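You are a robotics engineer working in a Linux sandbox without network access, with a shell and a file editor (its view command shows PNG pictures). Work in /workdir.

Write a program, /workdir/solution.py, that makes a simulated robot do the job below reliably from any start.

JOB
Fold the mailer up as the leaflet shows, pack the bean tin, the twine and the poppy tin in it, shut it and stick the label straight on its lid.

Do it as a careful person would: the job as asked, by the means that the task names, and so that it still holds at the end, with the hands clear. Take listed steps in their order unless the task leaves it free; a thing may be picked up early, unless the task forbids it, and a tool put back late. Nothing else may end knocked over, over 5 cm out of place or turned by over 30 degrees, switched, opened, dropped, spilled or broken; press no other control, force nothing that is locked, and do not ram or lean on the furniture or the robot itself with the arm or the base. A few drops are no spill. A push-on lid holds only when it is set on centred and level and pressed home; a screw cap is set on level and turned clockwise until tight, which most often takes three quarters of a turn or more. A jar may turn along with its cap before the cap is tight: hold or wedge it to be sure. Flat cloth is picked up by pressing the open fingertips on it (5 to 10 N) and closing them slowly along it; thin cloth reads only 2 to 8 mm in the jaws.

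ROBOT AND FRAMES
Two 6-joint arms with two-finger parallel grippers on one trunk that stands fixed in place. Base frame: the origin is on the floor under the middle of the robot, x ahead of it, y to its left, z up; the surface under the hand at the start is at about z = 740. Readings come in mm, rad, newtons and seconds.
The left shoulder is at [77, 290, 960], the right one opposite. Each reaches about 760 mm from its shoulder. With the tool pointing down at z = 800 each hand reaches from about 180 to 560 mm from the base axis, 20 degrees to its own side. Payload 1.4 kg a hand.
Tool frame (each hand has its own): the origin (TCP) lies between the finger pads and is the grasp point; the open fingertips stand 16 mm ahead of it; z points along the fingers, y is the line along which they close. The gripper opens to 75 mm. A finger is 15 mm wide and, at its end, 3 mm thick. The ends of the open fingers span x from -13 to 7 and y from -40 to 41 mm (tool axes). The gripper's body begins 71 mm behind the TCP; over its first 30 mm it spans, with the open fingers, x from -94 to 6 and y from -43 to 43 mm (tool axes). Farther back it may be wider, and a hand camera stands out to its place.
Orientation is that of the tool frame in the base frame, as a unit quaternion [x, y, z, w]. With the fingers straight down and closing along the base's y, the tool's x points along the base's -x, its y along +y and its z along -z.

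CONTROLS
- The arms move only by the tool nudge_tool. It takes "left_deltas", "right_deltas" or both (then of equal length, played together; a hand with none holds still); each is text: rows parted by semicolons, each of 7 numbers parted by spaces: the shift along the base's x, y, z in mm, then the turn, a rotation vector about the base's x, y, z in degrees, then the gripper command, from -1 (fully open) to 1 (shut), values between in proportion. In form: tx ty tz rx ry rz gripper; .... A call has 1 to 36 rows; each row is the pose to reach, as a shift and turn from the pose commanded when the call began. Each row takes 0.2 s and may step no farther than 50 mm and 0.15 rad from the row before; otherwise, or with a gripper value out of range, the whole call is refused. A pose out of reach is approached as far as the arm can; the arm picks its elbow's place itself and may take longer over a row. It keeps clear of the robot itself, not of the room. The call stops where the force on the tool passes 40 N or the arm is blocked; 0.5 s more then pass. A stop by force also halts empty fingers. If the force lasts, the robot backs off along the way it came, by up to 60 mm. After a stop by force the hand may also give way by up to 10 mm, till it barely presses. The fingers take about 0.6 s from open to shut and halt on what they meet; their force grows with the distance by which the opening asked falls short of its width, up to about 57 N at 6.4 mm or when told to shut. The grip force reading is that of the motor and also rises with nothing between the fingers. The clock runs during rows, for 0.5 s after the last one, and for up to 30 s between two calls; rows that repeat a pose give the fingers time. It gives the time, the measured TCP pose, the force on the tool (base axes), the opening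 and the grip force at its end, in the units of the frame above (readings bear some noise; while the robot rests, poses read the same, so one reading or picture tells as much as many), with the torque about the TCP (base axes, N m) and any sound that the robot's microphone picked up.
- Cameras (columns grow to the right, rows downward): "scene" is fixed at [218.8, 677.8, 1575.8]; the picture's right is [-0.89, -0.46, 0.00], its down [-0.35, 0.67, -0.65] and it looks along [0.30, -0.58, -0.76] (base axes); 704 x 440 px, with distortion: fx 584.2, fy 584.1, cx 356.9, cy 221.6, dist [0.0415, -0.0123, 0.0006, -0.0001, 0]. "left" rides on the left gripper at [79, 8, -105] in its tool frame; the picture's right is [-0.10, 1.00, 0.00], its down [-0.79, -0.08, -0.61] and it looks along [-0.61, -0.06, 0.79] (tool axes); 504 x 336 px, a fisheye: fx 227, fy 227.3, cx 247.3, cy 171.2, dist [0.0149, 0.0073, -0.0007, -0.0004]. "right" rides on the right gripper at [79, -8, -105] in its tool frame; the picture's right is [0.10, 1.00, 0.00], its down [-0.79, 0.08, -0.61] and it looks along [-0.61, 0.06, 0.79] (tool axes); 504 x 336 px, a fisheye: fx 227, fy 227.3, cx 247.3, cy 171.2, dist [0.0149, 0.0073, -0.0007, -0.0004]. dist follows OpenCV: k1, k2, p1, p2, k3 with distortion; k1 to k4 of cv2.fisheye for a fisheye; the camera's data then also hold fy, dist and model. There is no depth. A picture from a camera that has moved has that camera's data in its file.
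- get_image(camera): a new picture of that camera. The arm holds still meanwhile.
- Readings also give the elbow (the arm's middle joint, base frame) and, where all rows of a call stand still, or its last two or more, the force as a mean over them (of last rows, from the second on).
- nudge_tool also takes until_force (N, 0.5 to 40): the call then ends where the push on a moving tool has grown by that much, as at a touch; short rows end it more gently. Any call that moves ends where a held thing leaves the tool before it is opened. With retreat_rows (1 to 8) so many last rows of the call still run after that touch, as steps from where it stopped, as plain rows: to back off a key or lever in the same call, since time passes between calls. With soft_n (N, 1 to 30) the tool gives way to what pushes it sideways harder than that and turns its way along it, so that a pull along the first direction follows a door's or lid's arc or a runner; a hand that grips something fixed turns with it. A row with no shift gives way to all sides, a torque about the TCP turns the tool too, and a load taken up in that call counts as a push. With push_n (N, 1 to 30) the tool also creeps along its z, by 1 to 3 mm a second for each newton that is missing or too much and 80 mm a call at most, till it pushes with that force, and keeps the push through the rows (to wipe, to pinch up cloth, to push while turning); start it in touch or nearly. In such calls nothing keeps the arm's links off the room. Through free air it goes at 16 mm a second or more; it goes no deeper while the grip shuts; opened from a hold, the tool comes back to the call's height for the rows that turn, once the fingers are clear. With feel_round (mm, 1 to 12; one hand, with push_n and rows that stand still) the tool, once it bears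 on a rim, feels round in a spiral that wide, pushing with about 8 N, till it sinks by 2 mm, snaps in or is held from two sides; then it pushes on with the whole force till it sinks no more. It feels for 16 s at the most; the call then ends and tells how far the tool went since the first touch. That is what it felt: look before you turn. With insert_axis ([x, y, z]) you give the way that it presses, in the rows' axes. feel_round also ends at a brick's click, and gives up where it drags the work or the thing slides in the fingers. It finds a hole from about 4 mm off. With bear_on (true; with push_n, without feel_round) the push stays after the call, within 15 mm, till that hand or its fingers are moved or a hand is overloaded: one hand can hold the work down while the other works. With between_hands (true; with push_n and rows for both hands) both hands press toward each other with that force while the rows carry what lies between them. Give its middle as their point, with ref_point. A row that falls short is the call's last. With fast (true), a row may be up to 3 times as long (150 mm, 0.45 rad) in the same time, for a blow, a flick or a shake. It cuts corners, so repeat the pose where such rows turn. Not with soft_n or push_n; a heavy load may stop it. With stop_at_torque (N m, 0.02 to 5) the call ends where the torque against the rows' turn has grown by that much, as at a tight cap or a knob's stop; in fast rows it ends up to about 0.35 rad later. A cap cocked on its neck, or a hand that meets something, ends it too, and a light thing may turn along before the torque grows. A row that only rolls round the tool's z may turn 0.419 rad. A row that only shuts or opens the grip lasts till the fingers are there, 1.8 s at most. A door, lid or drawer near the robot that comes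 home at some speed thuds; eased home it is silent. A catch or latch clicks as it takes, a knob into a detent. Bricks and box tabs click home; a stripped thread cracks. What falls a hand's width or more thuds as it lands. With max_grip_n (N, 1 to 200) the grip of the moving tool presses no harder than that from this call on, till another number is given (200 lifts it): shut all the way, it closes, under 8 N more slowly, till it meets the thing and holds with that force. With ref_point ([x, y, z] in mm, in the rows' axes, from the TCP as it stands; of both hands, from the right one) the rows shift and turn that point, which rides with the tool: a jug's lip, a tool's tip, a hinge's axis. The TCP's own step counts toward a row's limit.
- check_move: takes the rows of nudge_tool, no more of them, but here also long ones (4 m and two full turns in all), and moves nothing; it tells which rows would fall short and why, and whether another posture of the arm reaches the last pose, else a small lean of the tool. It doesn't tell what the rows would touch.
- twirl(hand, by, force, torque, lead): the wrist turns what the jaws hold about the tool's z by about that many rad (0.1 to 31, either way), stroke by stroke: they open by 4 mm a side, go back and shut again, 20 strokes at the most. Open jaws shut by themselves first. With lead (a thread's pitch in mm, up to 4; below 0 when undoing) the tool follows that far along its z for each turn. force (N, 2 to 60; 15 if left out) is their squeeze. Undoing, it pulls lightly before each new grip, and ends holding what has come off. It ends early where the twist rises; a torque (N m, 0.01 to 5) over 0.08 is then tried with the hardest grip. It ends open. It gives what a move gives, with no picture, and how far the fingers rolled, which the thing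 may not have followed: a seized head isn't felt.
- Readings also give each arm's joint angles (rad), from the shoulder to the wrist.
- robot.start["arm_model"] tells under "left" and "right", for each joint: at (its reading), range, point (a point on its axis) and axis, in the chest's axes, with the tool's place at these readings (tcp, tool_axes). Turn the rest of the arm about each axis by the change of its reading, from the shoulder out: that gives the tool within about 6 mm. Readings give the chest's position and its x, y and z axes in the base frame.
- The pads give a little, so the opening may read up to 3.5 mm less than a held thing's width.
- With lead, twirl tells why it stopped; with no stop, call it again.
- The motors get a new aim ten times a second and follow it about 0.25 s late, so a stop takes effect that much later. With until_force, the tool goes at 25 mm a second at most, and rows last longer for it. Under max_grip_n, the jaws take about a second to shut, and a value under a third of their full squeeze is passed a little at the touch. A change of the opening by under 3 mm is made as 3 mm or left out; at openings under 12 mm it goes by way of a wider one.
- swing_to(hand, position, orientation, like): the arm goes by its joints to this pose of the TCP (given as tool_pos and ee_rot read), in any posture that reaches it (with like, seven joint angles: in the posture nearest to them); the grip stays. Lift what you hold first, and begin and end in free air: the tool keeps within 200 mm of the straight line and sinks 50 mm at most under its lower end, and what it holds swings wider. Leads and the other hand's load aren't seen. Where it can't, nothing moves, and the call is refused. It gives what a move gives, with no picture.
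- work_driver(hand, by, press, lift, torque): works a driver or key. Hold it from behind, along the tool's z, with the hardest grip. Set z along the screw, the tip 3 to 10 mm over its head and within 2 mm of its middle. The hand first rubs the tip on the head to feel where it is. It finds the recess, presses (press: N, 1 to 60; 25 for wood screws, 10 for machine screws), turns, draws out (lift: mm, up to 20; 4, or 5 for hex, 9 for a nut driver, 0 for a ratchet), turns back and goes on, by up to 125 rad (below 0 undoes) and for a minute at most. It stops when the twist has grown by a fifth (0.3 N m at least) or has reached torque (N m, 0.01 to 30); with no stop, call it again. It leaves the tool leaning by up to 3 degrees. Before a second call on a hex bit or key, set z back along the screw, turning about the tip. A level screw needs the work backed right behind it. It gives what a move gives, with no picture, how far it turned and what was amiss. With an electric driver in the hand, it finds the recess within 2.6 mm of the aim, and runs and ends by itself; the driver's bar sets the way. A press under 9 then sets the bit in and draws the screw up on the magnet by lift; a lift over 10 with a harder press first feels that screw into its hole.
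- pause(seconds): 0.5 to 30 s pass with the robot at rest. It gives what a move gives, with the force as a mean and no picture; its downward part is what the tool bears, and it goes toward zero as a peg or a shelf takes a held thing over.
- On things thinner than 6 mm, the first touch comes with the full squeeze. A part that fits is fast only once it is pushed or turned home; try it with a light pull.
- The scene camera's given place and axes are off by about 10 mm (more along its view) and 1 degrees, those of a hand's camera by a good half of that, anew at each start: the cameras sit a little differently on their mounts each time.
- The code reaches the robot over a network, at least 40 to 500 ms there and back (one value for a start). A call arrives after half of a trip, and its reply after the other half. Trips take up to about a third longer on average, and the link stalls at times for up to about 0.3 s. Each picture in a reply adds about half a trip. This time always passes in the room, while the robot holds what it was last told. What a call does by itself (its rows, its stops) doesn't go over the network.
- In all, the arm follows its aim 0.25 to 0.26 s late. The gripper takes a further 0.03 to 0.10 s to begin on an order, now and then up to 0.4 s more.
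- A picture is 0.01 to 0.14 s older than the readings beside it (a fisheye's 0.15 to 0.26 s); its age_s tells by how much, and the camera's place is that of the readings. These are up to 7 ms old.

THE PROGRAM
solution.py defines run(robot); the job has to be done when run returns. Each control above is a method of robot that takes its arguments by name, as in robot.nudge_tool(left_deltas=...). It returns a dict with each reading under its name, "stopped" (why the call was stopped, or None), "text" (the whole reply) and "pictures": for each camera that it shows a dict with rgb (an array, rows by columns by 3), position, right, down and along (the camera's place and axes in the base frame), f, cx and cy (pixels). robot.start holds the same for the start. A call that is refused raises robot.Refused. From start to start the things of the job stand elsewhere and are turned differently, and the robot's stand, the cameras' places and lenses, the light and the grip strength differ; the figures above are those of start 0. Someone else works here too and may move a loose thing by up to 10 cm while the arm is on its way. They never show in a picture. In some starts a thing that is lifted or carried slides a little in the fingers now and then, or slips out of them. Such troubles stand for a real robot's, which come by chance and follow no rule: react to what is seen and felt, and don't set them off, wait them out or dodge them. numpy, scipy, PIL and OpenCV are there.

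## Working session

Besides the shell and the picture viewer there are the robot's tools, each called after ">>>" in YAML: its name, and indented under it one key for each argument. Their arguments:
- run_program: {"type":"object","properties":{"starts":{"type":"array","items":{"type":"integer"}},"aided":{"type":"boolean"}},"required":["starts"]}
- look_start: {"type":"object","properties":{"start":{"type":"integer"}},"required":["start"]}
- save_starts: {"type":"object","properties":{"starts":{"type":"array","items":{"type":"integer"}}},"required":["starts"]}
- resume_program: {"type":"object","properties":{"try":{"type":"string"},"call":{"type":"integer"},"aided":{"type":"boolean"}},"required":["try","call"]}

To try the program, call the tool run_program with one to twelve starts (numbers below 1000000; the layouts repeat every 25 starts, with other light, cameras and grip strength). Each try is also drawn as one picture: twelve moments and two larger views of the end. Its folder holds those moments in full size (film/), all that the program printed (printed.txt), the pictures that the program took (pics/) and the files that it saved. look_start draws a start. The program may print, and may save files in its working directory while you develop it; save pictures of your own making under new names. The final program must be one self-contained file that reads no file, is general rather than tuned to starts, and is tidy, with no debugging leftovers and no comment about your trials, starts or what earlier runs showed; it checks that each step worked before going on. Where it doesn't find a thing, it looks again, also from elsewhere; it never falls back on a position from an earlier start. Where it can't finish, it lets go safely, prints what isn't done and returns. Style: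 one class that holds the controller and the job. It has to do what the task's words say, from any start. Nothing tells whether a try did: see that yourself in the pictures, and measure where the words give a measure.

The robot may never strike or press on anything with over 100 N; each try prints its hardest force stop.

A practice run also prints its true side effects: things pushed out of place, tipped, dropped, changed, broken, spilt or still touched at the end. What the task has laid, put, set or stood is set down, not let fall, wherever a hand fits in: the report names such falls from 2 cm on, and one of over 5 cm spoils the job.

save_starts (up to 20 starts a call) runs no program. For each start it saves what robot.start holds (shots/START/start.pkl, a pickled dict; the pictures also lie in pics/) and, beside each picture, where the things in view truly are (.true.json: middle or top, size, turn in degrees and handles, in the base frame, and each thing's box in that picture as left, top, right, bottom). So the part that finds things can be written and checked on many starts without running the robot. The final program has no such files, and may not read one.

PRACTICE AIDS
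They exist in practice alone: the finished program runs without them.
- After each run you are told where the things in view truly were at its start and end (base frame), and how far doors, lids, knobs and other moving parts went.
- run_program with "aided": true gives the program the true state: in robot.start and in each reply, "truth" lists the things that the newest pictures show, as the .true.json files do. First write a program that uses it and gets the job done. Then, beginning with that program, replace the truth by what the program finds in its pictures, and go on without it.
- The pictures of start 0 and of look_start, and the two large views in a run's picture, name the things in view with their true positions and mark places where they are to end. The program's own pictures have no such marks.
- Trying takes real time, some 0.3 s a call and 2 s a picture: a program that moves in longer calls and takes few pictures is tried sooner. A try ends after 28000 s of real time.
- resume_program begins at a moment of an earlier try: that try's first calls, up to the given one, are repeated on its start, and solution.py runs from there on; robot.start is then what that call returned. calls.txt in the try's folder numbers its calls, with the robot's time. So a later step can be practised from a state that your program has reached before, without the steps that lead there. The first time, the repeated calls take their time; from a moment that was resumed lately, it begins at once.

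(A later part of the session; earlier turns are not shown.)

```bash
cd /workdir/src; cat p5_goods.py p7_pack.py hooks.py dry.py x6.py show.sh
```

```text
    # ------------------------------------------------------------ finding the goods and the label

    def spot(self, view, name):
        """The best match for a thing in a picture, or None."""
        mask, sure = colour_of(view, name)
        if name == 'twine':
            card = np.zeros(mask.shape, np.uint8)
            lines = sight_lines(view, np.c_[columns, rows])
            card[rows, columns] = np.isfinite(depths(panel_frames(self.state), view.eye, lines)).any(0)
            mask &= cv2.dilate(card, np.ones((9, 9), np.uint8)) == 0
        fits = []
        for contour in blobs(mask, sure & mask):
            fit = fit_shape(view, contour, GOODS.get(name, LABEL))
            x, y, _ = fit.place
            sides = (150, 580) if name == 'label' else (self.table.right - 60, 330)
            if self.table.near - 30 < x < self.table.far + 70 and sides[0] < y < sides[1] and (x < self.table.far or y < -200):
                fits.append(fit)
        return min(fits, key=lambda fit: fit.miss, default=None)

    def search(self, name, tolerance=14):
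        """Look for a thing with the scene camera, then from above its side of the table; False if it is not found."""
        hand = 'left' if name == 'label' else 'right'
        best = None
        for x, y, roll in ((0, 0, 0), (330, 270, 50), (450, 330, 0), (330, 340, -70)):
            if x:
                self.travel(hand, [x, y * SIDE[hand], 960], yawed(roll * SIDE[hand]) @ leaning((3, 0, 0)), FULL_GAP)
            seen = self.spot(self.see(hand if x else 'scene'), name)
            best = min(filter(None, (best, seen)), key=lambda fit: fit.miss, default=None)
            if best and best.miss < 3.5:
                break
        if best is None or best.miss > tolerance:
            return False
        self.things[name] = best
        return True

    def find(self, name):
        if not self.search(name):
            raise RuntimeError(f'the {name} is not found')

    def footprint(self, name, margin=0):
        thing, shape = self.things[name], GOODS.get(name, FEEDER)
        corners = cv2.convexHull(np.float32(shape[:, :2]))[:, 0]
        corners = corners * (1 + margin / np.abs(corners).max(0))
        return corners @ yawed(thing.yaw)[:2, :2].T + thing.place[:2]

    def distance_map(self, without, outlines=()):
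        """For each place on the table, the distance to the mailer, the other goods and these outlines."""
        taken = drawn([*panel_outlines(self.state), *outlines,
                       *(self.footprint(name) for name in self.things if name != without)])
        return cv2.distanceTransform(1 - taken, cv2.DIST_L2, 5) * MAP_CELL

    # ------------------------------------------------------------ handling the goods

    def grasp(self, name, pitches):
        """Tool axes for taking a thing across its width, or None if it is out of reach or hemmed in."""
        thing = self.things[name]
        others = [np.float32(self.footprint(other)) for other in self.things if other != name]
        others += [np.float32(outline[:, :2]) for outline in panel_outlines(self.state) if outline[:, 2].max() > TABLE + 25]
        for pitch in pitches:
            choices = []
            for yaw in range(-105, 106, 15) if name == 'twine' else (thing.yaw - 180, thing.yaw, thing.yaw + 180):
                turn = yawed(yaw) @ leaning((pitch, 0, 0))
                tip = thing.place + 4 * UP
                margin = min(reach_margin('right', tip - turn[:, 2] * back, turn) for back in (0, 110))
                room = min((-cv2.pointPolygonTest(other, (tip + turn[:, 1] * k)[:2].tolist(), True)
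                            for other in others for k in (-37, 37)), default=99)
                corners = tip + (HAND_CORNERS - TIP) @ turn.T
                if margin > 0.04 and room > 5 and corners[:, 0].min() > TRUNK_FRONT + 10:
                    choices.append((min(margin, 0.4) + min(room, 30) / 100, yaw, turn))
            if choices:
                return max(choices)[2]
        return None

    def drag_pose(self, name):
        """Tool axes with which the shut fingertips reach the top of a thing."""
        return reaching('right', [self.things[name].place + 8 * UP], 90)[1]

    def hover(self, name, pitches):
        """Stand over a thing till the hand's camera confirms its place; gives the grasp, if there is one."""
        for _ in range(5):
            before, grasp = self.things[name], self.grasp(name, pitches)
            turn = self.drag_pose(name) if grasp is None else grasp
            self.travel('right', before.place + 25 * UP - 100 * turn[:, 2], turn, FULL_GAP)
            seen = self.spot(self.see('right'), name)
            if seen is None or seen.miss > 8:
                self.rise('right', 220)
                self.find(name)
                continue
            self.things[name] = seen
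            if np.linalg.norm(seen.place - before.place) < 12 and (name == 'twine' or abs(wrapped(seen.yaw - before.yaw, 180)) < 12):
                return self.grasp(name, pitches)
        raise RuntimeError(f'the {name} does not show clearly')

    def free_place(self, name, outlines, cost):
        """The best place within easy reach where a thing is clear of all else."""
        points = map_points()
        x, y = points[..., 0], points[..., 1]
        reach = np.linalg.norm(points[..., :2] - shoulder('right')[:2], axis=-1)
        allowed = ((reach > 250) & (reach < 528) & (y < -60) & (y > self.table.right + 40)
                   & (x > max(self.table.near + 45, 290)) & (x < self.table.far - 50))
        crowding = np.maximum(0, 48 - self.distance_map(name, outlines))
        return points.reshape(-1, 3)[np.where(allowed, cost(points) + 30 * crowding, np.inf).argmin()]

    def draw_nearer(self, name):
        """Slide a thing to a free place nearer by with the fingertips on its top."""
        start, turn = self.things[name].place, self.drag_pose(name)
        free = self.distance_map(name)

        def cost(points):
            passing = [sample(free, ((start + (points - start) * part)[..., :2] - MAP_CORNER)[..., ::-1] / MAP_CELL)
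                       for part in (0.3, 0.5, 0.75)]
            return (np.linalg.norm(points - [430, -320, TABLE], axis=-1) + 0.5 * np.linalg.norm(points - start, axis=-1)
                    + 6 * np.maximum(0, 40 - np.min(passing, axis=0)))

        goal, top = self.free_place(name, [], cost), GOODS[name][:, 2].max() * UP
        touch = level(heading(start - shoulder('right'))) * (-14 if name == 'twine' else 0) + top
        self.travel('right', start + touch + 25 * UP - 45 * turn[:, 2], turn, 0)
        self.glide('right', dict(tip=start + touch + 12 * UP), dict(tip=start + touch, pace=4))
        self.slide('right', goal + touch, turn, 9)
        self.rise('right', 90)
        self.things[name].place = goal

    def holding(self):
        return 40 < self.opening('right') < 60

    def pick(self, name, pitches):
        """Take a thing by its sides and lift it; gives the tool's axes in the grasp."""
        for _ in range(7):
            turn = self.hover(name, pitches)
            if turn is None:
                self.draw_nearer(name)
                continue
            tip = self.things[name].place + 4 * UP
            self.glide('right', dict(tip=tip + 45 * UP, turn=turn, pace=20), dict(tip=tip + 22 * UP, pace=6), {})
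            drift = (self.pose('right')[0] - self.arms['right'].goal[0]) * [0.6, 0.6, 0]
            self.glide('right', dict(tip=tip - drift, pace=4), dict(gap=0, rows=6), max_grip_n=22)
            if self.holding():
                self.glide('right', dict(tip=tip + 38 * UP))
            if self.holding():
                return turn
            self.glide('right', dict(gap=FULL_GAP, rows=4), dict(tip=tip + 60 * UP), max_grip_n=200)
        raise RuntimeError(f'the {name} cannot be picked up')

    def clear_away(self, outlines):
        """Set the goods that lie within these outlines, or awkwardly, down beside them."""
        zone = drawn(outlines)
        for attempt in range(8):
            in_the_way = [name for name in GOODS if (drawn([self.footprint(name, 4)]) & zone).any()
                          or attempt < 3 and self.grasp(name, [12]) is None]
            if not in_the_way:
                return
            name = min(in_the_way, key=lambda one: np.linalg.norm(self.things[one].place - shoulder('right')))
            turn = self.pick(name, (16, 23, 30))
            goal = self.free_place(name, outlines, lambda points: np.linalg.norm(points - [560, -380, TABLE], axis=-1))
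            turn = yawed(-heading(turn[:, 2])) @ turn
            self.glide('right', dict(tip=goal + 42 * UP, turn=turn, pace=20))
            if self.holding():
                self.glide('right', dict(tip=goal + 12 * UP, pace=6), dict(tip=goal + 2 * UP, pace=3), dict(load=-2 * UP, rows=2))
                self.things[name] = Record(place=goal, yaw=0)
            lost = not self.holding()
            self.glide('right', dict(gap=68, rows=4), dict(load=NO_PUSH), dict(tip=goal + 60 * UP, pace=15), max_grip_n=200)
            if lost:
                self.rise('right', 220)
                self.find(name)
        raise RuntimeError('the goods cannot be cleared away')

    # ------------------------------------------------------------ packing

    def in_mailer(self, name):
        origin, axes = self.site('left')
        return bool(np.all(np.abs(axes.T @ (self.things[name].place - origin))[:2] < (WALL_X, WALL_Y)))

    def put_in(self, name):
        """Set a thing down in its place in the mailer; if it is lost on the way, find where it lies."""
        hand, (pitch, turn, gap, path) = 'right', PACKING[name]
        beside, first, last = (-55, 210, 120), np.array(path[0]), np.array(path[-1])

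        def past_the_rim():
            return not self.holding() or np.linalg.norm(self.where(hand) - first) < 11

        def enter(attempt):
            if attempt:
                self.move(hand, step((-25, first[1], 115), pace=15))
            self.fly(hand, beside, turn)
            if self.holding():
                self.look('left')
            if self.holding():
                self.fly(hand, (-25, first[1], 115), turn)
                self.move(hand, step((*first[:2], 95), pace=12), step(first, pace=8), wait(2))

        self.pick(name, [pitch])
        self.rise(hand, 110)
        self.until(f'the {name} does not go into the mailer', past_the_rim, enter)
        if self.holding():
            self.move(hand, *(step(at, pace=5) for at in path[1:]), step(push=(0, 0, -2), rows=3))
        arrived, over_it = self.holding(), np.all(np.abs(self.where(hand)[:2]) < (WALL_X, WALL_Y))
        if over_it:
            self.move(hand, step(gap=gap, rows=4), step(push=NO_PUSH), step(self.where(hand) - 40 * turn[:, 2], pace=8),
                      step(last - 135 * turn[:, 2], pace=20), max_grip_n=200)
            self.fly(hand, beside, turn)
            self.things[name] = Record(place=self.waypoint(hand, last)['tip'], yaw=0)
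        if not arrived and not self.search(name, 6 if over_it else 14) and not over_it:
            raise RuntimeError(f'the {name} is lost')

    def pack(self):
        for name in GOODS:
            self.until(f'the {name} is not in the mailer', lambda: self.in_mailer(name), lambda _: self.put_in(name), 5)

    # ------------------------------------------------------------ wings, tuck flap and lid

    def on_lid(self, name, **angles):
        """Turn and shift of a part of the lid, with the other creases as they stand."""
        return panel(name, **{'back': self.angle('back'), 'lid': self.angle('lid'), **angles})

    def fold_wing(self, hand):
        """Sweep the wing round with one finger, then pinch it flat on the lid."""
        def against(angle, radius, gap, push, off):
            turn, shift = self.on_lid('wing', wing=angle)
            lean = [np.interp(angle, [25, 110], ends) for ends in ((5, 0), (60, 72), (-85, -90))]
            return step(turn @ [LID_X + 56, 87.2 + radius, -off] + shift, lean, gap=gap, finger=-gap / 2, push=push * turn[:, 2])

        turn, shift = self.on_lid('lid')
        flat, beside, lean = turn @ [190, 50, 3] + shift, ((0, 250, 160), (10, 40, -75)), (5, 60, -85)
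        self.fly(hand, *beside, FULL_GAP)
        self.fly(hand, (90, 185, 130), lean, finger=-37.5)
        self.move(hand, against(0, 48, FULL_GAP, 0, 25), *(one for values in WING_SWEEP for one in (against(*values), wait(3))))
        self.move(hand, step(flat, gap=15, push=NO_PUSH, rows=4), step(gap=0, rows=4), max_grip_n=20)
        self.move(hand, step(flat - [12, 0, 0], gap=60, rows=4), step(flat + [-15, 60, 0], pace=12),
                  step(flat + [-15, 130, 20], lean, pace=20), step(*beside, pace=30), max_grip_n=200)
        self.fly(hand, *HIGH_VIEW)
        self.expect({hand + ' wing': 93})

    def fold_wings(self):
        def act(hand):
            self.hold_front_wall(OTHER[hand], -35)
            self.fold_wing(hand)
            self.release_front_wall(OTHER[hand], {hand + ' wing': (0, 110), 'lid': (-15, 25)})

        self.look('right')
        for hand in ('right', 'left'):
            self.until(f'the {hand} wing is not in', lambda: self.angle(hand + ' wing') > 76, lambda _: act(hand))

    def fold_tuck(self, hand='left'):
        """Pinch the flap from above and turn it down toward the robot."""
        def gripping(angle, out=0, press=4):
            lid = np.interp(angle, [65, 102], [self.angle('lid'), -14])
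            turn = pitched(self.angle('back') + lid + angle - 90) @ leaning((0, 35, -90))
            flap, shift = self.on_lid('tuck', lid=lid, tuck=angle)
            return step(flap @ [TUCK_X + 30, 15, 0] + shift - out * turn[:, 2], turn, push=-press * UP,
                        twist=np.cross(-0.03 * flap[:, 0], -press * UP))

        start = max(0, self.angle('tuck'))
        self.fly(hand, (-20, 220, 290), (10, 45, -85), 45)
        self.move(hand, {**gripping(start, 70, 0), 'pace': 25}, gripping(start, 0, 0), step(gap=0, rows=5), max_grip_n=20)
        self.move(hand, *(one for angle in (start, 20, 45, 70, 90, 102) if angle >= start for one in (gripping(angle), wait(3))))
        self.move(hand, wait(5), gripping(80, 0, 3), gripping(65, 0, 2), gripping(58, 0, 0), step(gap=45, rows=3),
                  {**gripping(58, 80, 0), 'pace': 20}, max_grip_n=200)
        self.expect({'tuck': 54})
        self.look(hand, HIGH_VIEW, {'tuck': (0, 90), 'lid': (-15, 25)})

    def swing_lid_shut(self, hand='left', y=-14):
        """With one finger behind the lid and one on the flap, steer the flap inside the front wall; then press the lid home."""
        def tool(pitch):
            return pitched(pitch) @ leaning((0, 25, -90))

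        def straddling(lid, tuck, radius, gap, pitch, on_flap, on_lid=0, off=1.5):
            (flap, shift), cover = self.on_lid('tuck', lid=lid, tuck=tuck), self.on_lid('lid', lid=lid)[0]
            return step(flap @ [TUCK_X + radius, y, -off] + shift, tool(pitch), gap=gap, finger=-gap / 2,
< truncated lines 270-282 >
...itch, 1, 0.5),
                       (lid + 4, 114, 44, 44, pitch + 2, 1.5, 0.7), *(one for one in LID_SWING if one[0] > lid + 8)):
            self.insist(hand, straddling(*values))
        for values in LID_PRESS:
            self.move(hand, pressing(*values), wait(3))
        self.move(hand, wait(10), *(pressing(angle, 90, FULL_GAP, 3, 0) for angle in (90, 80, 55)))
        self.rise(hand, 200)
        self.expect({'lid': 90, 'tuck': 90, 'left wing': 90, 'right wing': 90})
        self.look(hand, HIGH_VIEW, {'lid': (10, 92), 'tuck': (50, 110)})

    def shut(self):
        self.fly('right', (-70, 270, 170), (10, 20, -75))
        self.look('left')
        self.until('the tuck flap is not folded', lambda: self.angle('tuck') > 42, lambda _: self.fold_tuck())
        self.until('the lid does not stay shut', lambda: self.angle('lid') > 75, lambda _: self.swing_lid_shut(), 5)



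# ================================================================ DEV ONLY
import pickle, glob, os, time, threading, _thread, traceback
np.set_printoptions(precision=1, suppress=True, linewidth=200)
def dbg(*a):
    with open('dbg.txt', 'a') as f: print(*a, file=f)
def watchdog(sec):
    def stop():
        _thread.interrupt_main(); time.sleep(30); os._exit(1)
    t = threading.Timer(sec, stop); t.daemon = True; t.start()
TRUE = {'front wall': 'front', 'back wall': 'back', 'lid': 'lid', 'tuck flap': 'tuck'}
for _h in HANDS:
    TRUE.update({f'{_h} {a}': f'{_h} {b}' for a, b in (('front ear', 'front_ear'), ('back ear', 'back_ear'), ('lid wing', 'wing'), ('outer wall', 'outer'), ('wall top', 'top'), ('inner wall', 'inner'))})
def short(k): return k.replace('left ', 'L').replace('right ', 'R').replace('front_ear', 'fe').replace('back_ear', 'be')
class Spy:
    def __init__(s, robot, n): s.robot = robot; s.n = n; s.Refused = robot.Refused; s.start = robot.start; s.job = None; s.pics = 0
    def __getattr__(s, k):
        f = getattr(s.robot, k)
        def g(**kw):
            s.n += 1; r = f(**kw); s.job.note(r); s.pics += k == 'get_image'
            ex = [l for l in r['text'].split('\n') if not l.startswith(('time', 'left_', 'right_', 'chest', 'left joints', 'right joints', 'stops so', 'picture', 'truth'))]
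            if k != 'get_image' and (ex or r['stopped']): dbg('   >>', s.n, str(ex)[:260])
            return r
        return g
class Dev(MailerJob):
    verbose = True; locked = {}; reviving = False; detail = (); quiet = ('prise', 'slide', 'pick', 'clear_away', 'hover'); correct = False
    def __init__(s, robot):
        s.truth = {}; s.fresh = {}; s.said = {}; s.gauge = None; s.views = []; s.looks = []; s.note(robot.start)
        super().__init__(Spy(robot, 0)); s.robot.job = s
    def __getstate__(s): return {k: v for k, v in s.__dict__.items() if k not in ('robot', 'views', 'looks', 'reading')}
    def keep(s, name=None):
        s.calls = s.robot.n; os.makedirs('st', exist_ok=True); pickle.dump(s.__getstate__(), open(f'st/{name or s.calls}.pkl', 'wb'))
    def mark(s, name): s.keep(name); dbg('MARK', name, 'call', s.robot.n, 'real %.0f' % (time.time() - T0))
    def note(s, r):
        T = {t['name']: t for t in r.get('truth', [])}; s.truth.update(T); s.fresh = {TRUE[k[7:]]: t['now'] for k, t in T.items() if k[7:] in TRUE}
        m = T.get('mailer')
        if m:
            B = yawed(m['yaw'] + 90)
            for w, kids in (('back', ('lid', 'left back ear', 'right back ear')), ('front', ('left front ear', 'right front ear'))):
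                for k in kids:
                    t = T.get('mailer ' + k)
                    if t and w not in s.fresh and m['tilt'] < 3:
                        if k == 'lid': v = B.T @ (np.array(t['pivot']) - m['centre']) - [61.3, 0, 0]
                        else: v = B.T @ t['axis']; v = v * np.sign(v[2] + 1e-6) * [1 if w == 'back' else -1, 1, 1]
                        if v[2] > 0.1: s.fresh[w] = np.degrees(np.arctan2(v[2], v[0]))
            s.fresh.update(x=m['centre'][0], y=m['centre'][1], yaw=wrapped(m['yaw'] + 90), tilt=m['tilt'])
            if s.gauge is not None:
                p = s.mine(m['centre']); s.fresh.update(x=p[0], y=p[1], yaw=s.fresh['yaw'] + s.gauge[2])
        t, m = T.get('label'), T.get('mailer lid')
        if m and getattr(s, 'labelling', 0): s.lid = m
        if t and hasattr(s, 'lid'):
            m = s.lid; yaw = heading(m['axis']) + 90; v = yawed(yaw).T @ (np.array(t['centre']) - m['centre'])
            s.fresh.update(lx=v[0], ly=v[1], lz=t['centre'][2], lyaw=wrapped(t['yaw'] + 90 - yaw), ltilt=t['tilt'])
            if 'label feeder' in T: s.fresh.update(fx=T['label feeder']['centre'][0], fy=T['label feeder']['centre'][1])
    def label_on_lid(s):
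        f = super().label_on_lid(); dbg(s.robot.n, 'LABEL seen', f and (np.round(f.place[:2], 1), round(f.yaw, 1)), 'true', [round(s.fresh.get(k, 99), 1) for k in ('lx', 'ly', 'lyaw', 'lid')], s.state[[0, 1, 5]]); return f
    def stick_label(s):
        s.labelling = 1; super().stick_label()
    def mine(s, p): return yawed(s.gauge[2]) @ (np.array(p, float) - s.gauge[0]) + s.gauge[1] if s.gauge is not None else np.array(p, float)
    def changes(s):
        a = {k: round(v) for k, v in s.fresh.items() if abs(v - s.said.get(k, 0)) > 1.6}; s.said.update(a)
        return ' '.join('%s=%d' % (short(k), v) for k, v in a.items())
    def play(s, hand, plan, **o):
        ok = super().play(hand, plan, **o); s.keep(); tag = [f.name for f in traceback.extract_stack() if f.name not in ('play', 'glide', 'move', 'sweep', 'travel', 'fly', '<lambda>', '<genexpr>', 'insist', 'play2')][-1]
        if s.verbose and tag not in ('calibrate_hand', 'go_aside') + s.quiet:
            c = s.changes(); axes = s.site(hand)[1]; e = axes.T @ (s.pose(hand)[0] - s.arms[hand].goal[0])
            if c or tag in s.detail or not (tag in ('look', 'rise') or np.linalg.norm(e) < 7):
                dbg(s.robot.n, tag, hand[0], np.round(s.where(hand)), 'err', np.round(e), 'op %.0f' % s.opening(hand), *(['F', np.round(axes.T @ s.reading[hand + '_force'])] if np.abs(s.arms[hand].load[:3]).max() > 6 else []), *(['tilt %.1f gf %.0f' % (np.degrees(np.arcsin(s.pose(hand)[1][2, 1])), s.reading[hand + '_grip_force'])] if tag == 'prise' else []), c)
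        if s.fresh.get('tilt', 0) > 50: raise RuntimeError('tipped')
        return ok
    def see(s, camera):
        v = super().see(camera); v.index = s.robot.pics - 1
        s.views.append(dict({k: getattr(v, k) for k in ('camera', 'lens', 'eye', 'axes', 'doubt', 'arms', 'given', 'index')}, cast=s.casts[camera], call=s.robot.n, fresh=dict(s.fresh), state=s.state.copy(),
                            things={k: (s.mine(t['centre']), t['yaw'] + (s.gauge[2] if s.gauge else 0), t['tilt']) for k, t in s.truth.items() if k in (*GOODS, 'label')}))
        s.keep(); return v
    def learn(s, view):
        ok = super().learn(view)
        if not ok: dbg('  learn failed', s.robot.n, view.camera)
        return ok
    def calibrate(s, counts):
        v = super().calibrate(counts); m = s.truth.get('mailer')
        dbg('calibrated', {c: '%.1f' % np.mean([np.sum(s.misfit(k, s.calibration) ** 2) / 6 for k in s.sights if k.camera == c] or [0]) for c in UNKNOWNS}, s.state[[0, 1, 5]], m and (m['centre'], m['yaw'] + 90))
        for h in HANDS: dbg('   ', h, 'lag', s.arms[h].lag * 1e3, 'bias', s.arms[h].bias * 1e3, 'foot', s.errors(h)[30:33], 'cam', s.errors(h)[6:9])
        if m:
            a = np.array(s.truth['mailer left inner wall']['pivot']) - s.truth['mailer right inner wall']['pivot'] if all(f'mailer {h} inner wall' in s.truth for h in HANDS) else level(m['yaw'] + 180)
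            yaw = heading(a) - 90; yaw = yaw if abs(wrapped(yaw - m['yaw'] - 90)) < 0.7 else m['yaw'] + 90
            s.gauge = np.r_[m['centre'][:2], 0], np.r_[s.state[:2], 0], wrapped(s.state[5] - yaw)
        return v
    def survey_table(s, view): super().survey_table(view); dbg(s.table)
    def spot(s, view, name):
        f = super().spot(view, name); t = s.truth.get(name)
        dbg(s.robot.n, 'spot', name, view.camera, f and (f.place[:2], round(f.yaw), round(f.miss, 1)), 'err', f and t and ((f.place - s.mine(t['centre']))[:2], round(wrapped(f.yaw - t['yaw'] - (90 if name == 'label' else 0), 180)))); return f
    def estimate(s, views, unsure):
        fit = super().estimate(views, unsure); s.last = Record(found=fit.found, share=fit.share, spread=fit.spread)
        s.looks.append(dict(views=[v.index for v in views], unsure=unsure, locked=dict(s.locked), prior=s.state.copy(), fit=fit.state.copy(), fresh=dict(s.fresh))); return fit
    def look(s, hand, stance=HIGH_VIEW, unsure=None):
        try: super().look(hand, stance, unsure)
        except RuntimeError as e:
            dbg('LOOK FAILED', e)
            if not (s.correct and s.fresh): raise
        true = {}
        for v in s.views[-3:]: true.update(v['fresh'])
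        bad = {k: s.angle(k) - v for k, v in true.items() if k in SLOT and abs(s.angle(k) - v) > (1.4 if k in ('x', 'y', 'yaw') else 2.5 if k in (unsure or ()) or k in ('front', 'back') else 6)}
        dbg(s.robot.n, 'LOOK', hand[0], '%d %.2f' % (s.last.found, s.last.share), ' '.join('%s=%.0f' % (short(k), s.angle(k)) for k in unsure or ()), '| off:', ' '.join('%s%+.0f' % (short(k), v) for k, v in bad.items()), '|', s.changes())
        if s.correct and true.get('tilt', 0) < 4: s.expect({k: true[k] for k, v in bad.items() if abs(v) > 4})
        s.keep()
    def stages(s):
        def wrap(name, f):
            def g(): f(); s.mark(f.__name__)
            return name, g
        L = super().stages(); names = [f.__name__ for _, f in L]
        return [wrap(*a) for a in L[names.index(s.first) if s.first else 0:names.index(s.final) + 1 if s.final else None]]
    def save(s): pickle.dump((s.views, s.looks), open('log.pkl', 'wb'))
def begin(robot, state=None):
    global T0; T0 = time.time()
    if state is None: return Dev(robot)
    D = [pickle.load(open(glob.glob('/workdir/runs/%s*/st/%s.pkl' % tuple(one.split('/')))[0], 'rb')) for one in state.split('|')]
    d = Dev.__new__(Dev); d.__dict__.update(min(D, key=lambda k: sum(min(np.linalg.norm(k['arms'][h].sent[0] - robot.start[h + '_tool_pos']), np.linalg.norm(forward(h, k['arms'][h].joints)[0] - robot.start[h + '_tool_pos'])) for h in HANDS)))
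    d.views = []; d.looks = []; d.robot = Spy(robot, d.calls); d.robot.job = d; d.reading = robot.start; return d
def go(robot, state=None, first=None, final=None, limit=2400, extra=None):
    watchdog(limit); d = begin(robot, state); d.first = first; d.final = final
    try: extra(d) if extra else d.work()
    except BaseException: dbg(traceback.format_exc()); print(traceback.format_exc()[-600:])
    dbg('END', d.robot.n, 'real %.0f' % (time.time() - T0)); d.save()
exec(open('/workdir/src/off.py').read())
import traceback
class DryRobot:
    Refused=ValueError
    def __init__(s,start): s.start=dict(start); s.r=dict(start,text='',stopped=None); s.n=0; s.rows=0
    def set(s,h,p,R): s.r=dict(s.r); s.r[h+'_tool_pos']=p; s.r[h+'_ee_rot']=Rotation.from_matrix(R).as_quat(); return s.r
    def nudge_tool(s,**k):
        h='left' if 'left_deltas' in k else 'right'; rows=k[h+'_deltas'].split(';'); v=np.array(rows[-1].split(),float); s.n+=1; s.rows+=len(rows)
        s.r[h+'_opening']=48 if v[6]>0.99 else (1-v[6])*37.5; s.r[h+'_grip_force']=12; s.r['text']='click click'
        a=s.job.arms[h]; return s.set(h,*forward(h,a.joints))
    def swing_to(s,hand,position,orientation,like): return s.set(hand,np.array(position),Rotation.from_quat(orientation).as_matrix())
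class Dry(MailerJob):
    def __init__(s,x,y,yaw=0):
        super().__init__(DryRobot(pickle.load(open('/workdir/shots/1/start.pkl','rb')))); s.robot.job=s; s.state=flat_state(x,y,yaw); s.bad={}
        s.table=Record(near=210,right=-404,far=720); s.work_x,s.work_y,s.feeder_side=x,y,300
    def flag(s,kind,v):
        tag=[f.name for f in traceback.extract_stack() if f.name not in('flag','solve','play','glide','move','sweep','travel','fly','<lambda>','<genexpr>','insist')][-1]
        s.bad[tag,kind]=max(v,s.bad.get((tag,kind),0))
    def solve(s,hand,tip,turn,motion):
        m=reach_margin(hand,tip,turn)
        if m<0.06:
            t=within_reach(hand,tip,turn); d=np.degrees(np.linalg.norm(rotvec(t@turn.T))); j=inverse(hand,tip-turn@TIP,turn)[0]; k=np.minimum(j-JOINT_LOW,JOINT_HIGH-j)
            s.flag(hand[0]+(' tilt' if d else ' j%d'%(k.argmin()+1) if k.min()<=m+1e-6 else ' span'),d or -m*100)
        p=tip-turn@TIP; t=(clear_of_trunk(p,turn)[0]-p)[0]
        if t>0: s.flag(hand[0]+' trunk',t)
        return inverse(hand,p,turn)[0] if m<-0.25 and not d else super().solve(hand,tip,turn,motion)
    def look(s,hand,stance=HIGH_VIEW,unsure=None):
        s.fly(hand,*stance)
        for k in unsure or ():
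            if s.angle(k)==0 and k not in('lid','base') and stance is LOW_VIEW: s.expect({k:18})
    def find(s,name): pass
    def see(s,c): return None
    def label_on_lid(s): s.fly('right',*LABEL_VIEW); return Record(place=np.zeros(3),yaw=0)
    def spot(s,v,name): return s.things[name]
    def search(s,*a): return True
    def pick(s,name,p): s.travel('right',[480,-330,780],leaning((p[0],0,0)),0)
def dry(x,y,yaw=0,label=(456,367,2),skip=1):
    d=Dry(x,y,yaw); d.things={n:Record(place=np.array([480,-330,740.]),yaw=0) for n in GOODS}; d.things['label']=Record(place=np.array([*label[:2],740.]),yaw=label[2])
    if skip>1: d.expect({k:90 for k in PARTS[1:]})
    for n,f in d.stages()[skip:]: f()
    print((x,y,yaw) if skip==1 else (label,d.plan_label_grip()),d.robot.n,d.robot.rows,'; '.join('%s %s %.0f'%(*k,v) for k,v in d.bad.items()))
if __name__=='__main__':
    for a in((346,-40),(380,0),(380,-60,3),(400,-30,3)): dry(*a)
    for L in [(602,398,-27),(456,309,31),(385,418,-32),(370,376,35),(303,336,-33),(300,300,0),(300,460,35),(300,460,-35),(300,300,35),(600,460,-36),(330,330,-10)]: dry(390,-30,0,L,10)
def rows_to(start, poses):
    return ';'.join(' '.join('%.2f' % v for v in (*(p - start[0]), *np.degrees(rotvec(t @ start[1].T)), g)) for p, t, g in poses)
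def probe(d):
    S = {h: d.read_pose(h) for h in HANDS}
    st = pickle.load(open('/workdir/runs/083_start7/st/241.pkl', 'rb'))
    L = (*st['arms']['left'].sent, 1); R0 = (*st['arms']['right'].sent, -1)
    Rs = [R0] + [(R0[0] + np.array([13, 85, -64]) * k, R0[1], -1) for k in (0.5, 1, 1.3, 1.6, 1, 0.5)]
    for n in (len(Rs), 3):
        t = time.time()
        r = d.robot.robot.check_move(left_deltas=rows_to(S['left'], [(*S['left'], -1)] + [L] * n), right_deltas=rows_to(S['right'], [R0] + Rs[:n]))
        dbg(time.time() - t, {k: v for k, v in r.items() if k not in ('truth', 'pictures')})
#!/bin/bash
# show.sh RUN [from-pattern] [width]
for d in /workdir/runs/$1*; do echo == $(basename $d); sed 's/np.float64//g; s/array//g; s/\. / /g; s/\.\]/]/g; s/\[ */[/g; s/  */ /g' $d/dbg.txt | awk -v pat="${2:-.}" '$0~pat{p=1} p' | cut -c1-${3:-160}; done
```

```bash
cd /workdir/src; sed -n 1,298p p1_math.py
```

```text
"""Fold the mailer, pack the bean tin, the twine and the poppy tin, shut it and label it.

Lengths are in mm, forces in N, joint angles in rad, all other angles in degrees.
The arms are soft and sit some degrees off their readings, so they are first calibrated
on the flat mailer; the mailer itself is followed by fitting a folding model to pictures.
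"""
import re
from types import SimpleNamespace as Record

import cv2
import numpy as np
from scipy.spatial.transform import Rotation
from scipy.stats import theilslopes

HANDS = ('left', 'right')
SIDE = {'left': 1, 'right': -1}
OTHER = {'left': 'right', 'right': 'left'}
TABLE = 740.
UP = np.array([0, 0, 1.])
NO_PUSH = (0, 0, 0)


# ---------------------------------------------------------------- rotations

def unit(vector):
    return np.asarray(vector, float) / (np.linalg.norm(vector) + 1e-12)


def rotation(vector):
    """Matrix of a rotation vector (rad)."""
    return cv2.Rodrigues(np.asarray(vector, float))[0]


def rotvec(matrix):
    return Rotation.from_matrix(matrix).as_rotvec()


def about(axis, degrees):
    return rotation(np.asarray(axis, float) * np.radians(degrees))


def yawed(degrees):
    return about(UP, degrees)


def pitched(degrees):
    """Swings a tool that points down so that it points ahead by this much."""
    return about((0, -1, 0), degrees)


def heading(vector):
    return np.degrees(np.arctan2(vector[1], vector[0]))


def wrapped(degrees, period=360):
    return (degrees + period / 2) % period - period / 2


def level(degrees):
    """Level unit vector with this heading."""
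    return yawed(degrees)[:, 0]


def leaning(lean):
    """Tool axes for (ahead, inward, roll) of a left hand that points down; a matrix stays as it is."""
    if np.ndim(lean) == 2:
        return lean
    ahead, inward, roll = lean
    return about((-inward, -ahead, 0), 1) @ yawed(roll) @ np.diag([-1., 1, -1])


# ---------------------------------------------------------------- arms

JOINT_LOW = np.array([-2.583, -1.536, 0.035, -1.536, 0.035, -2.059])
JOINT_HIGH = np.array([3.019, 2.059, 3.054, 1.536, 3.107, 2.059])
JOINT_MIDDLE = np.array([0, 0.5, 1.5, 1, 1.57, 0])
STIFFNESS = np.array([80, 80, 80, 10, 10, 10.])             # N m / rad
FRICTION_LAG = np.array([9, 29, 20, 18, 17, 18]) * 1e-3     # by which a moving joint trails
FRICTION_BIAS = np.array([0, -4, -2, 0, 0, 0]) * 1e-3
LINK_MASSES = np.array([1.47, 0.98, 0.47, 0.40, 0.7])
UPPER_ARM, FOREARM, WRIST_LINK = 264., np.array([245, 0, 60.]), 74.
FLANGE_TO_TOOL = np.array([[0, 0, 1.], [0, 1, 0], [-1, 0, 0]])
WRIST_TO_TCP = np.array([44, 0, 166.4])
TIP = np.array([-3, 0, 16.])                                # between the fingertips, in tool axes
FULL_GAP = 75.
HAND_CORNERS = np.array([(x, y, z) for xs, half, zs in (((-10, 4), 41, (16,)), ((-94, 7), 60, (-62, -72)),
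                                                        ((-94, 6), 43, (-101,)), ((71, 101), 21, (-99, -127)))
                         for x in xs for y in (-half, half) for z in zs], float)
TRUNK_FRONT, TRUNK_TOP = 170, 868

# An arm's errors: joint offsets, camera place and turn, sag, backlash by motion and by load,
# place and turn of the arm's foot, joint scales. These are their likely sizes.
ERROR_SIZES = np.r_[[.03] * 6, [4] * 3, [.01] * 3, [.005] * 3, .02, .05, .05, [.01] * 12,
                    [5] * 3, [.012] * 3, [.01] * 6]


def shoulder(hand):
    return np.array([60.2, 300. * SIDE[hand], 960])


def chain(hand, joints):
    """Place and axes of the tool, then a point on each joint's axis and the axes themselves."""
    side = SIDE[hand]
    trunk = rotation(-side * joints[0] * UP)
    across = trunk[:, 1]
    upper, fore, wrist = (rotation(across * angle) @ trunk for angle in np.cumsum(joints[1:4] - [0, np.pi / 2, 0]))
    points = np.cumsum([shoulder(hand), 20 * trunk[:, 0], UPPER_ARM * upper[:, 2], fore @ FOREARM,
                        WRIST_LINK * wrist[:, 0], np.zeros(3)], axis=0)
    flange = wrist @ rotation(side * (joints[4] - np.pi / 2) * UP)
    turn = flange @ rotation([-side * joints[5], 0, 0]) @ FLANGE_TO_TOOL
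    axes = np.array([-side * UP, across, across, across, side * wrist[:, 2], -side * flange[:, 0]])
    return points[5] + turn @ WRIST_TO_TCP, turn, points, axes


def forward(hand, joints):
    return chain(hand, joints)[:2]


def inverse(hand, place, turn):
    """Joint angles for a tool pose, and their margin to the limits (below 0: out of reach)."""
    side = SIDE[hand]
    wrist = place - turn @ WRIST_TO_TCP - shoulder(hand)
    yaw = np.arctan2(wrist[1], wrist[0])
    local = rotation(-yaw * UP) @ turn
    swing = np.arcsin(np.clip(local[1, 2], -1, 1))
    pitch = np.arctan2(-local[2, 2], local[0, 2])
    rest = (rotation([0, pitch, 0]) @ rotation(swing * UP)).T @ local @ FLANGE_TO_TOOL.T
    out = np.hypot(wrist[0], wrist[1]) - 20 - WRIST_LINK * np.cos(pitch)
    high = wrist[2] + WRIST_LINK * np.sin(pitch)
    fore, span = np.linalg.norm(FOREARM), np.hypot(out, high)
    bend = np.arccos(np.clip((span ** 2 - UPPER_ARM ** 2 - fore ** 2) / (2 * UPPER_ARM * fore), -1, 1))
    lift = np.arctan2(out, high) - np.arctan2(fore * np.sin(bend), UPPER_ARM + fore * np.cos(bend))
    elbow = bend + np.arctan2(FOREARM[2], FOREARM[0])
    joints = np.array([-side * yaw, lift, elbow, pitch - lift - elbow + np.pi / 2, np.pi / 2 + side * swing,
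                       -side * np.arctan2(rest[2, 1], rest[1, 1])])
    return joints, min((joints - JOINT_LOW).min(), (JOINT_HIGH - joints).min(), (UPPER_ARM + fore - span) / 100)


def reach_margin(hand, tip, turn):
    return inverse(hand, tip - turn @ TIP, turn)[1]


def reaching(hand, tips, roll=0):
    """The least pitch, and the tool axes, with which the fingertips reach all these places."""
    for pitch in range(10, 72, 4):
        turn = yawed(heading(tips[0] - shoulder(hand))) @ leaning((pitch, 0, roll))
        if min(reach_margin(hand, tip, turn) for tip in tips) > 0.1:
            break
    return pitch, turn


def within_reach(hand, tip, turn):
    """These tool axes, tilted outward as far as the arm's reach demands."""
    axis = unit(np.cross(tip - shoulder(hand), UP))
    trials = (about(axis, tilt) @ turn for tilt in range(25))
    return next((trial for trial in trials if reach_margin(hand, tip, trial) > 0.02), turn)


def tip_jacobian(hand, joints):
    """Motion of the fingertips (m) and turn of the tool for each joint, 6 by 6."""
    place, turn, points, axes = chain(hand, joints)
    return np.hstack([np.cross(axes, (place + turn @ TIP - points) / 1000), axes])


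def gravity_torques(hand, joints):
    _, turn, points, axes = chain(hand, joints)
    masses = np.vstack([(points[1:4] + points[2:5]) / 2, points[4] + turn @ [0, 0, 20], points[4] + turn @ [5, 0, 80]])
    moments = np.array([LINK_MASSES[k:] @ (masses[k:] - points[k + 1]) for k in range(5)]) / 1000
    return np.r_[0, -9.81 * (axes[1:, 0] * moments[:, 1] - axes[1:, 1] * moments[:, 0])]


def true_pose(hand, errors, joints, motion):
    """Where the fingertips really are at these joint readings, reached in the directions `motion`."""
    load = gravity_torques(hand, joints)
    place, turn = forward(hand, joints + errors[:6] + errors[12:18] * load + errors[18:24] * motion
                          + errors[24:30] * np.tanh(load / 0.1) + errors[36:] * (joints - JOINT_MIDDLE))
    foot, tilt = shoulder(hand), rotation(errors[33:36])
    return tilt @ (place + turn @ TIP - foot) + foot + errors[30:33], tilt @ turn


def hand_camera(hand, errors, tip, turn):
    """Place and axes of a hand's camera."""
    along = unit([-0.607, -0.0615 * SIDE[hand], 0.792])
    down = unit(np.cross(along, [-0.1 * SIDE[hand], 0.995, 0]))
    axes = np.column_stack([np.cross(down, along), down, along])
    return tip + turn @ ([79, 8 * SIDE[hand], -105] + errors[6:9] - TIP), turn @ rotation(errors[9:12]) @ axes


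def clear_of_trunk(place, turn):
    """The nearest pose ahead in which the hand is off the robot's trunk."""
    corners = place + HAND_CORNERS @ turn.T
    inside = np.minimum(TRUNK_FRONT - corners[:, 0], TRUNK_TOP - corners[:, 2])
    return place + [max(0, inside.max()), 0, 0], turn


def between(start, end, count):
    """Poses on the straight way from one pose to another, the last included."""
    swing = rotvec(end[1] @ start[1].T)
    return [(start[0] + (end[0] - start[0]) * k / count, rotation(swing * k / count) @ start[1])
            for k in range(1, count + 1)]


def strides(start, end, shift, turn):
    """How many steps of this shift (mm) and turn (rad) lie between two poses."""
    return max(np.linalg.norm(end[0] - start[0]) / shift, np.linalg.norm(rotvec(end[1] @ start[1].T)) / turn)


def short_rows(start, rows):
    """Rows of (place, axes, grip) with more put in wherever one would step too far."""
    return [(*part, row[2]) for last, row in zip([start, *rows], rows)
            for part in between(last, row, int(strides(last, row, 48, 0.145)) + 1)]


# ---------------------------------------------------------------- the mailer

CARD = 3.
WALL_X, WALL_Y, WALL_HEIGHT = 61.3, 98.9, 73.
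LID_X, TUCK_X, INNER_Y, STRIP_END = 134.2, 253.7, 178.5, 249.


def oblong(x0, x1, y0, y1):
    return [(x0, y0), (x1, y0), (x1, y1), (x0, y1)]


def mailer_panels():
    """Name -> parent, point on the crease, crease axis, outline in the flat blank (x to the lid, y left).

    The base itself may rock about its back crease.
    """
    def both(half):
        return half + [(x, -y) for x, y in half[::-1]]

    ear = [(65, 95.2), (65, 150), (67.5, 153.3), (118, 153), (131, 128), (133, 95.2)]
    panels = {
        'base': (None, (WALL_X, 0), (0, 1), oblong(-WALL_X, WALL_X, -WALL_Y, WALL_Y)),
        'front': ('base', (-WALL_X, 0), (0, 1),
                  both([(-WALL_X, 95.2), (-134.3, 95.2), (-134.3, 10.6), (-126.8, 7.3), (-123.8, 0.1)])),
        'back': ('base', (WALL_X, 0), (0, -1), oblong(WALL_X, LID_X, -95.2, 95.2)),
        'lid': ('back', (LID_X, 0), (0, -1), oblong(LID_X, TUCK_X, -87.2, 87.2)),
        'tuck': ('lid', (TUCK_X, 0), (0, -1), both([(TUCK_X, 83), (305, 82.3), (315.5, 78), (319.7, 68)]))}
    sides = {
        'front_ear': ('front', 95.2, [(-x, y) for x, y in ear]),
        'back_ear': ('back', 95.2, ear),
        'wing': ('lid', 87.2, [(137, 87.2), (143, 110), (160, 132.5), (187, 150.6), (223, 150.6), (245, 87.2)]),
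        'outer': ('base', WALL_Y, oblong(-62, 62, WALL_Y, 171.8)),
        'top': ('outer', 171.8, oblong(-58.7, 58.7, 171.8, INNER_Y)),
        'inner': ('top', INNER_Y, [(-58.5, INNER_Y), (58.5, INNER_Y), (56, STRIP_END), (-56, STRIP_END)])}
    for hand, side in SIDE.items():
        for name, (parent, crease, outline) in sides.items():
            panels[f'{hand} {name}'] = (f'{hand} {parent}' if parent in sides else parent, (0, side * crease),
                                        (side, 0), [(x, side * y) for x, y in outline])
    return panels


PANELS = mailer_panels()
PARTS = list(PANELS)
PARENTS = [None if parent is None else PARTS.index(parent) for parent, *_ in PANELS.values()]
CREASE_POINTS = np.array([(*point, 0.) for _, point, _, _ in PANELS.values()])
CREASE_AXES = np.array([(*axis, 0.) for _, _, axis, _ in PANELS.values()])
# A state of the mailer is an array: its place, two small tilts, its yaw, then each crease's angle.
SLOT = {name: k for k, name in enumerate(['x', 'y', 'z', 'roll', 'pitch', 'yaw'] + PARTS)}


def flat_state(x, y, yaw):
    return np.r_[x, y, TABLE + CARD / 2, 0, 0, yaw, np.zeros(len(PARTS))]


def panel_frames(state):
    """For each panel, the turn and shift that take points of the flat blank to the room."""
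    root = yawed(state[5]) @ about((state[3], state[4], 0), 1), state[:3]
    frames = []
    for parent, point, axis, angle in zip(PARENTS, CREASE_POINTS, CREASE_AXES, state[6:]):
        turn, shift = root if parent is None else frames[parent]
        fold = about(axis, angle)
        frames.append((turn @ fold, shift + turn @ (point - fold @ point)))
    return np.array([turn for turn, _ in frames]), np.array([shift for _, shift in frames])


def panel(name, **angles):
    """Turn and shift of a middle or left panel in the mailer's own frame, folded by the named angles."""
    state = np.zeros(len(SLOT))
    for crease, angle in angles.items():
        state[SLOT.get(crease) or SLOT['left ' + crease]] = angle
    turns, shifts = panel_frames(state)
    k = PARTS.index(name if name in PANELS else 'left ' + name)
    return turns[k], shifts[k]


def on_panel(name, point, **angles):
    turn, shift = panel(name, **angles)
    return turn @ point + shift


def panel_outlines(state):
    return [np.array([(x, y, 0) for x, y in outline]) @ turn.T + shift
            for (*_, outline), turn, shift in zip(PANELS.values(), *panel_frames(state))]
```

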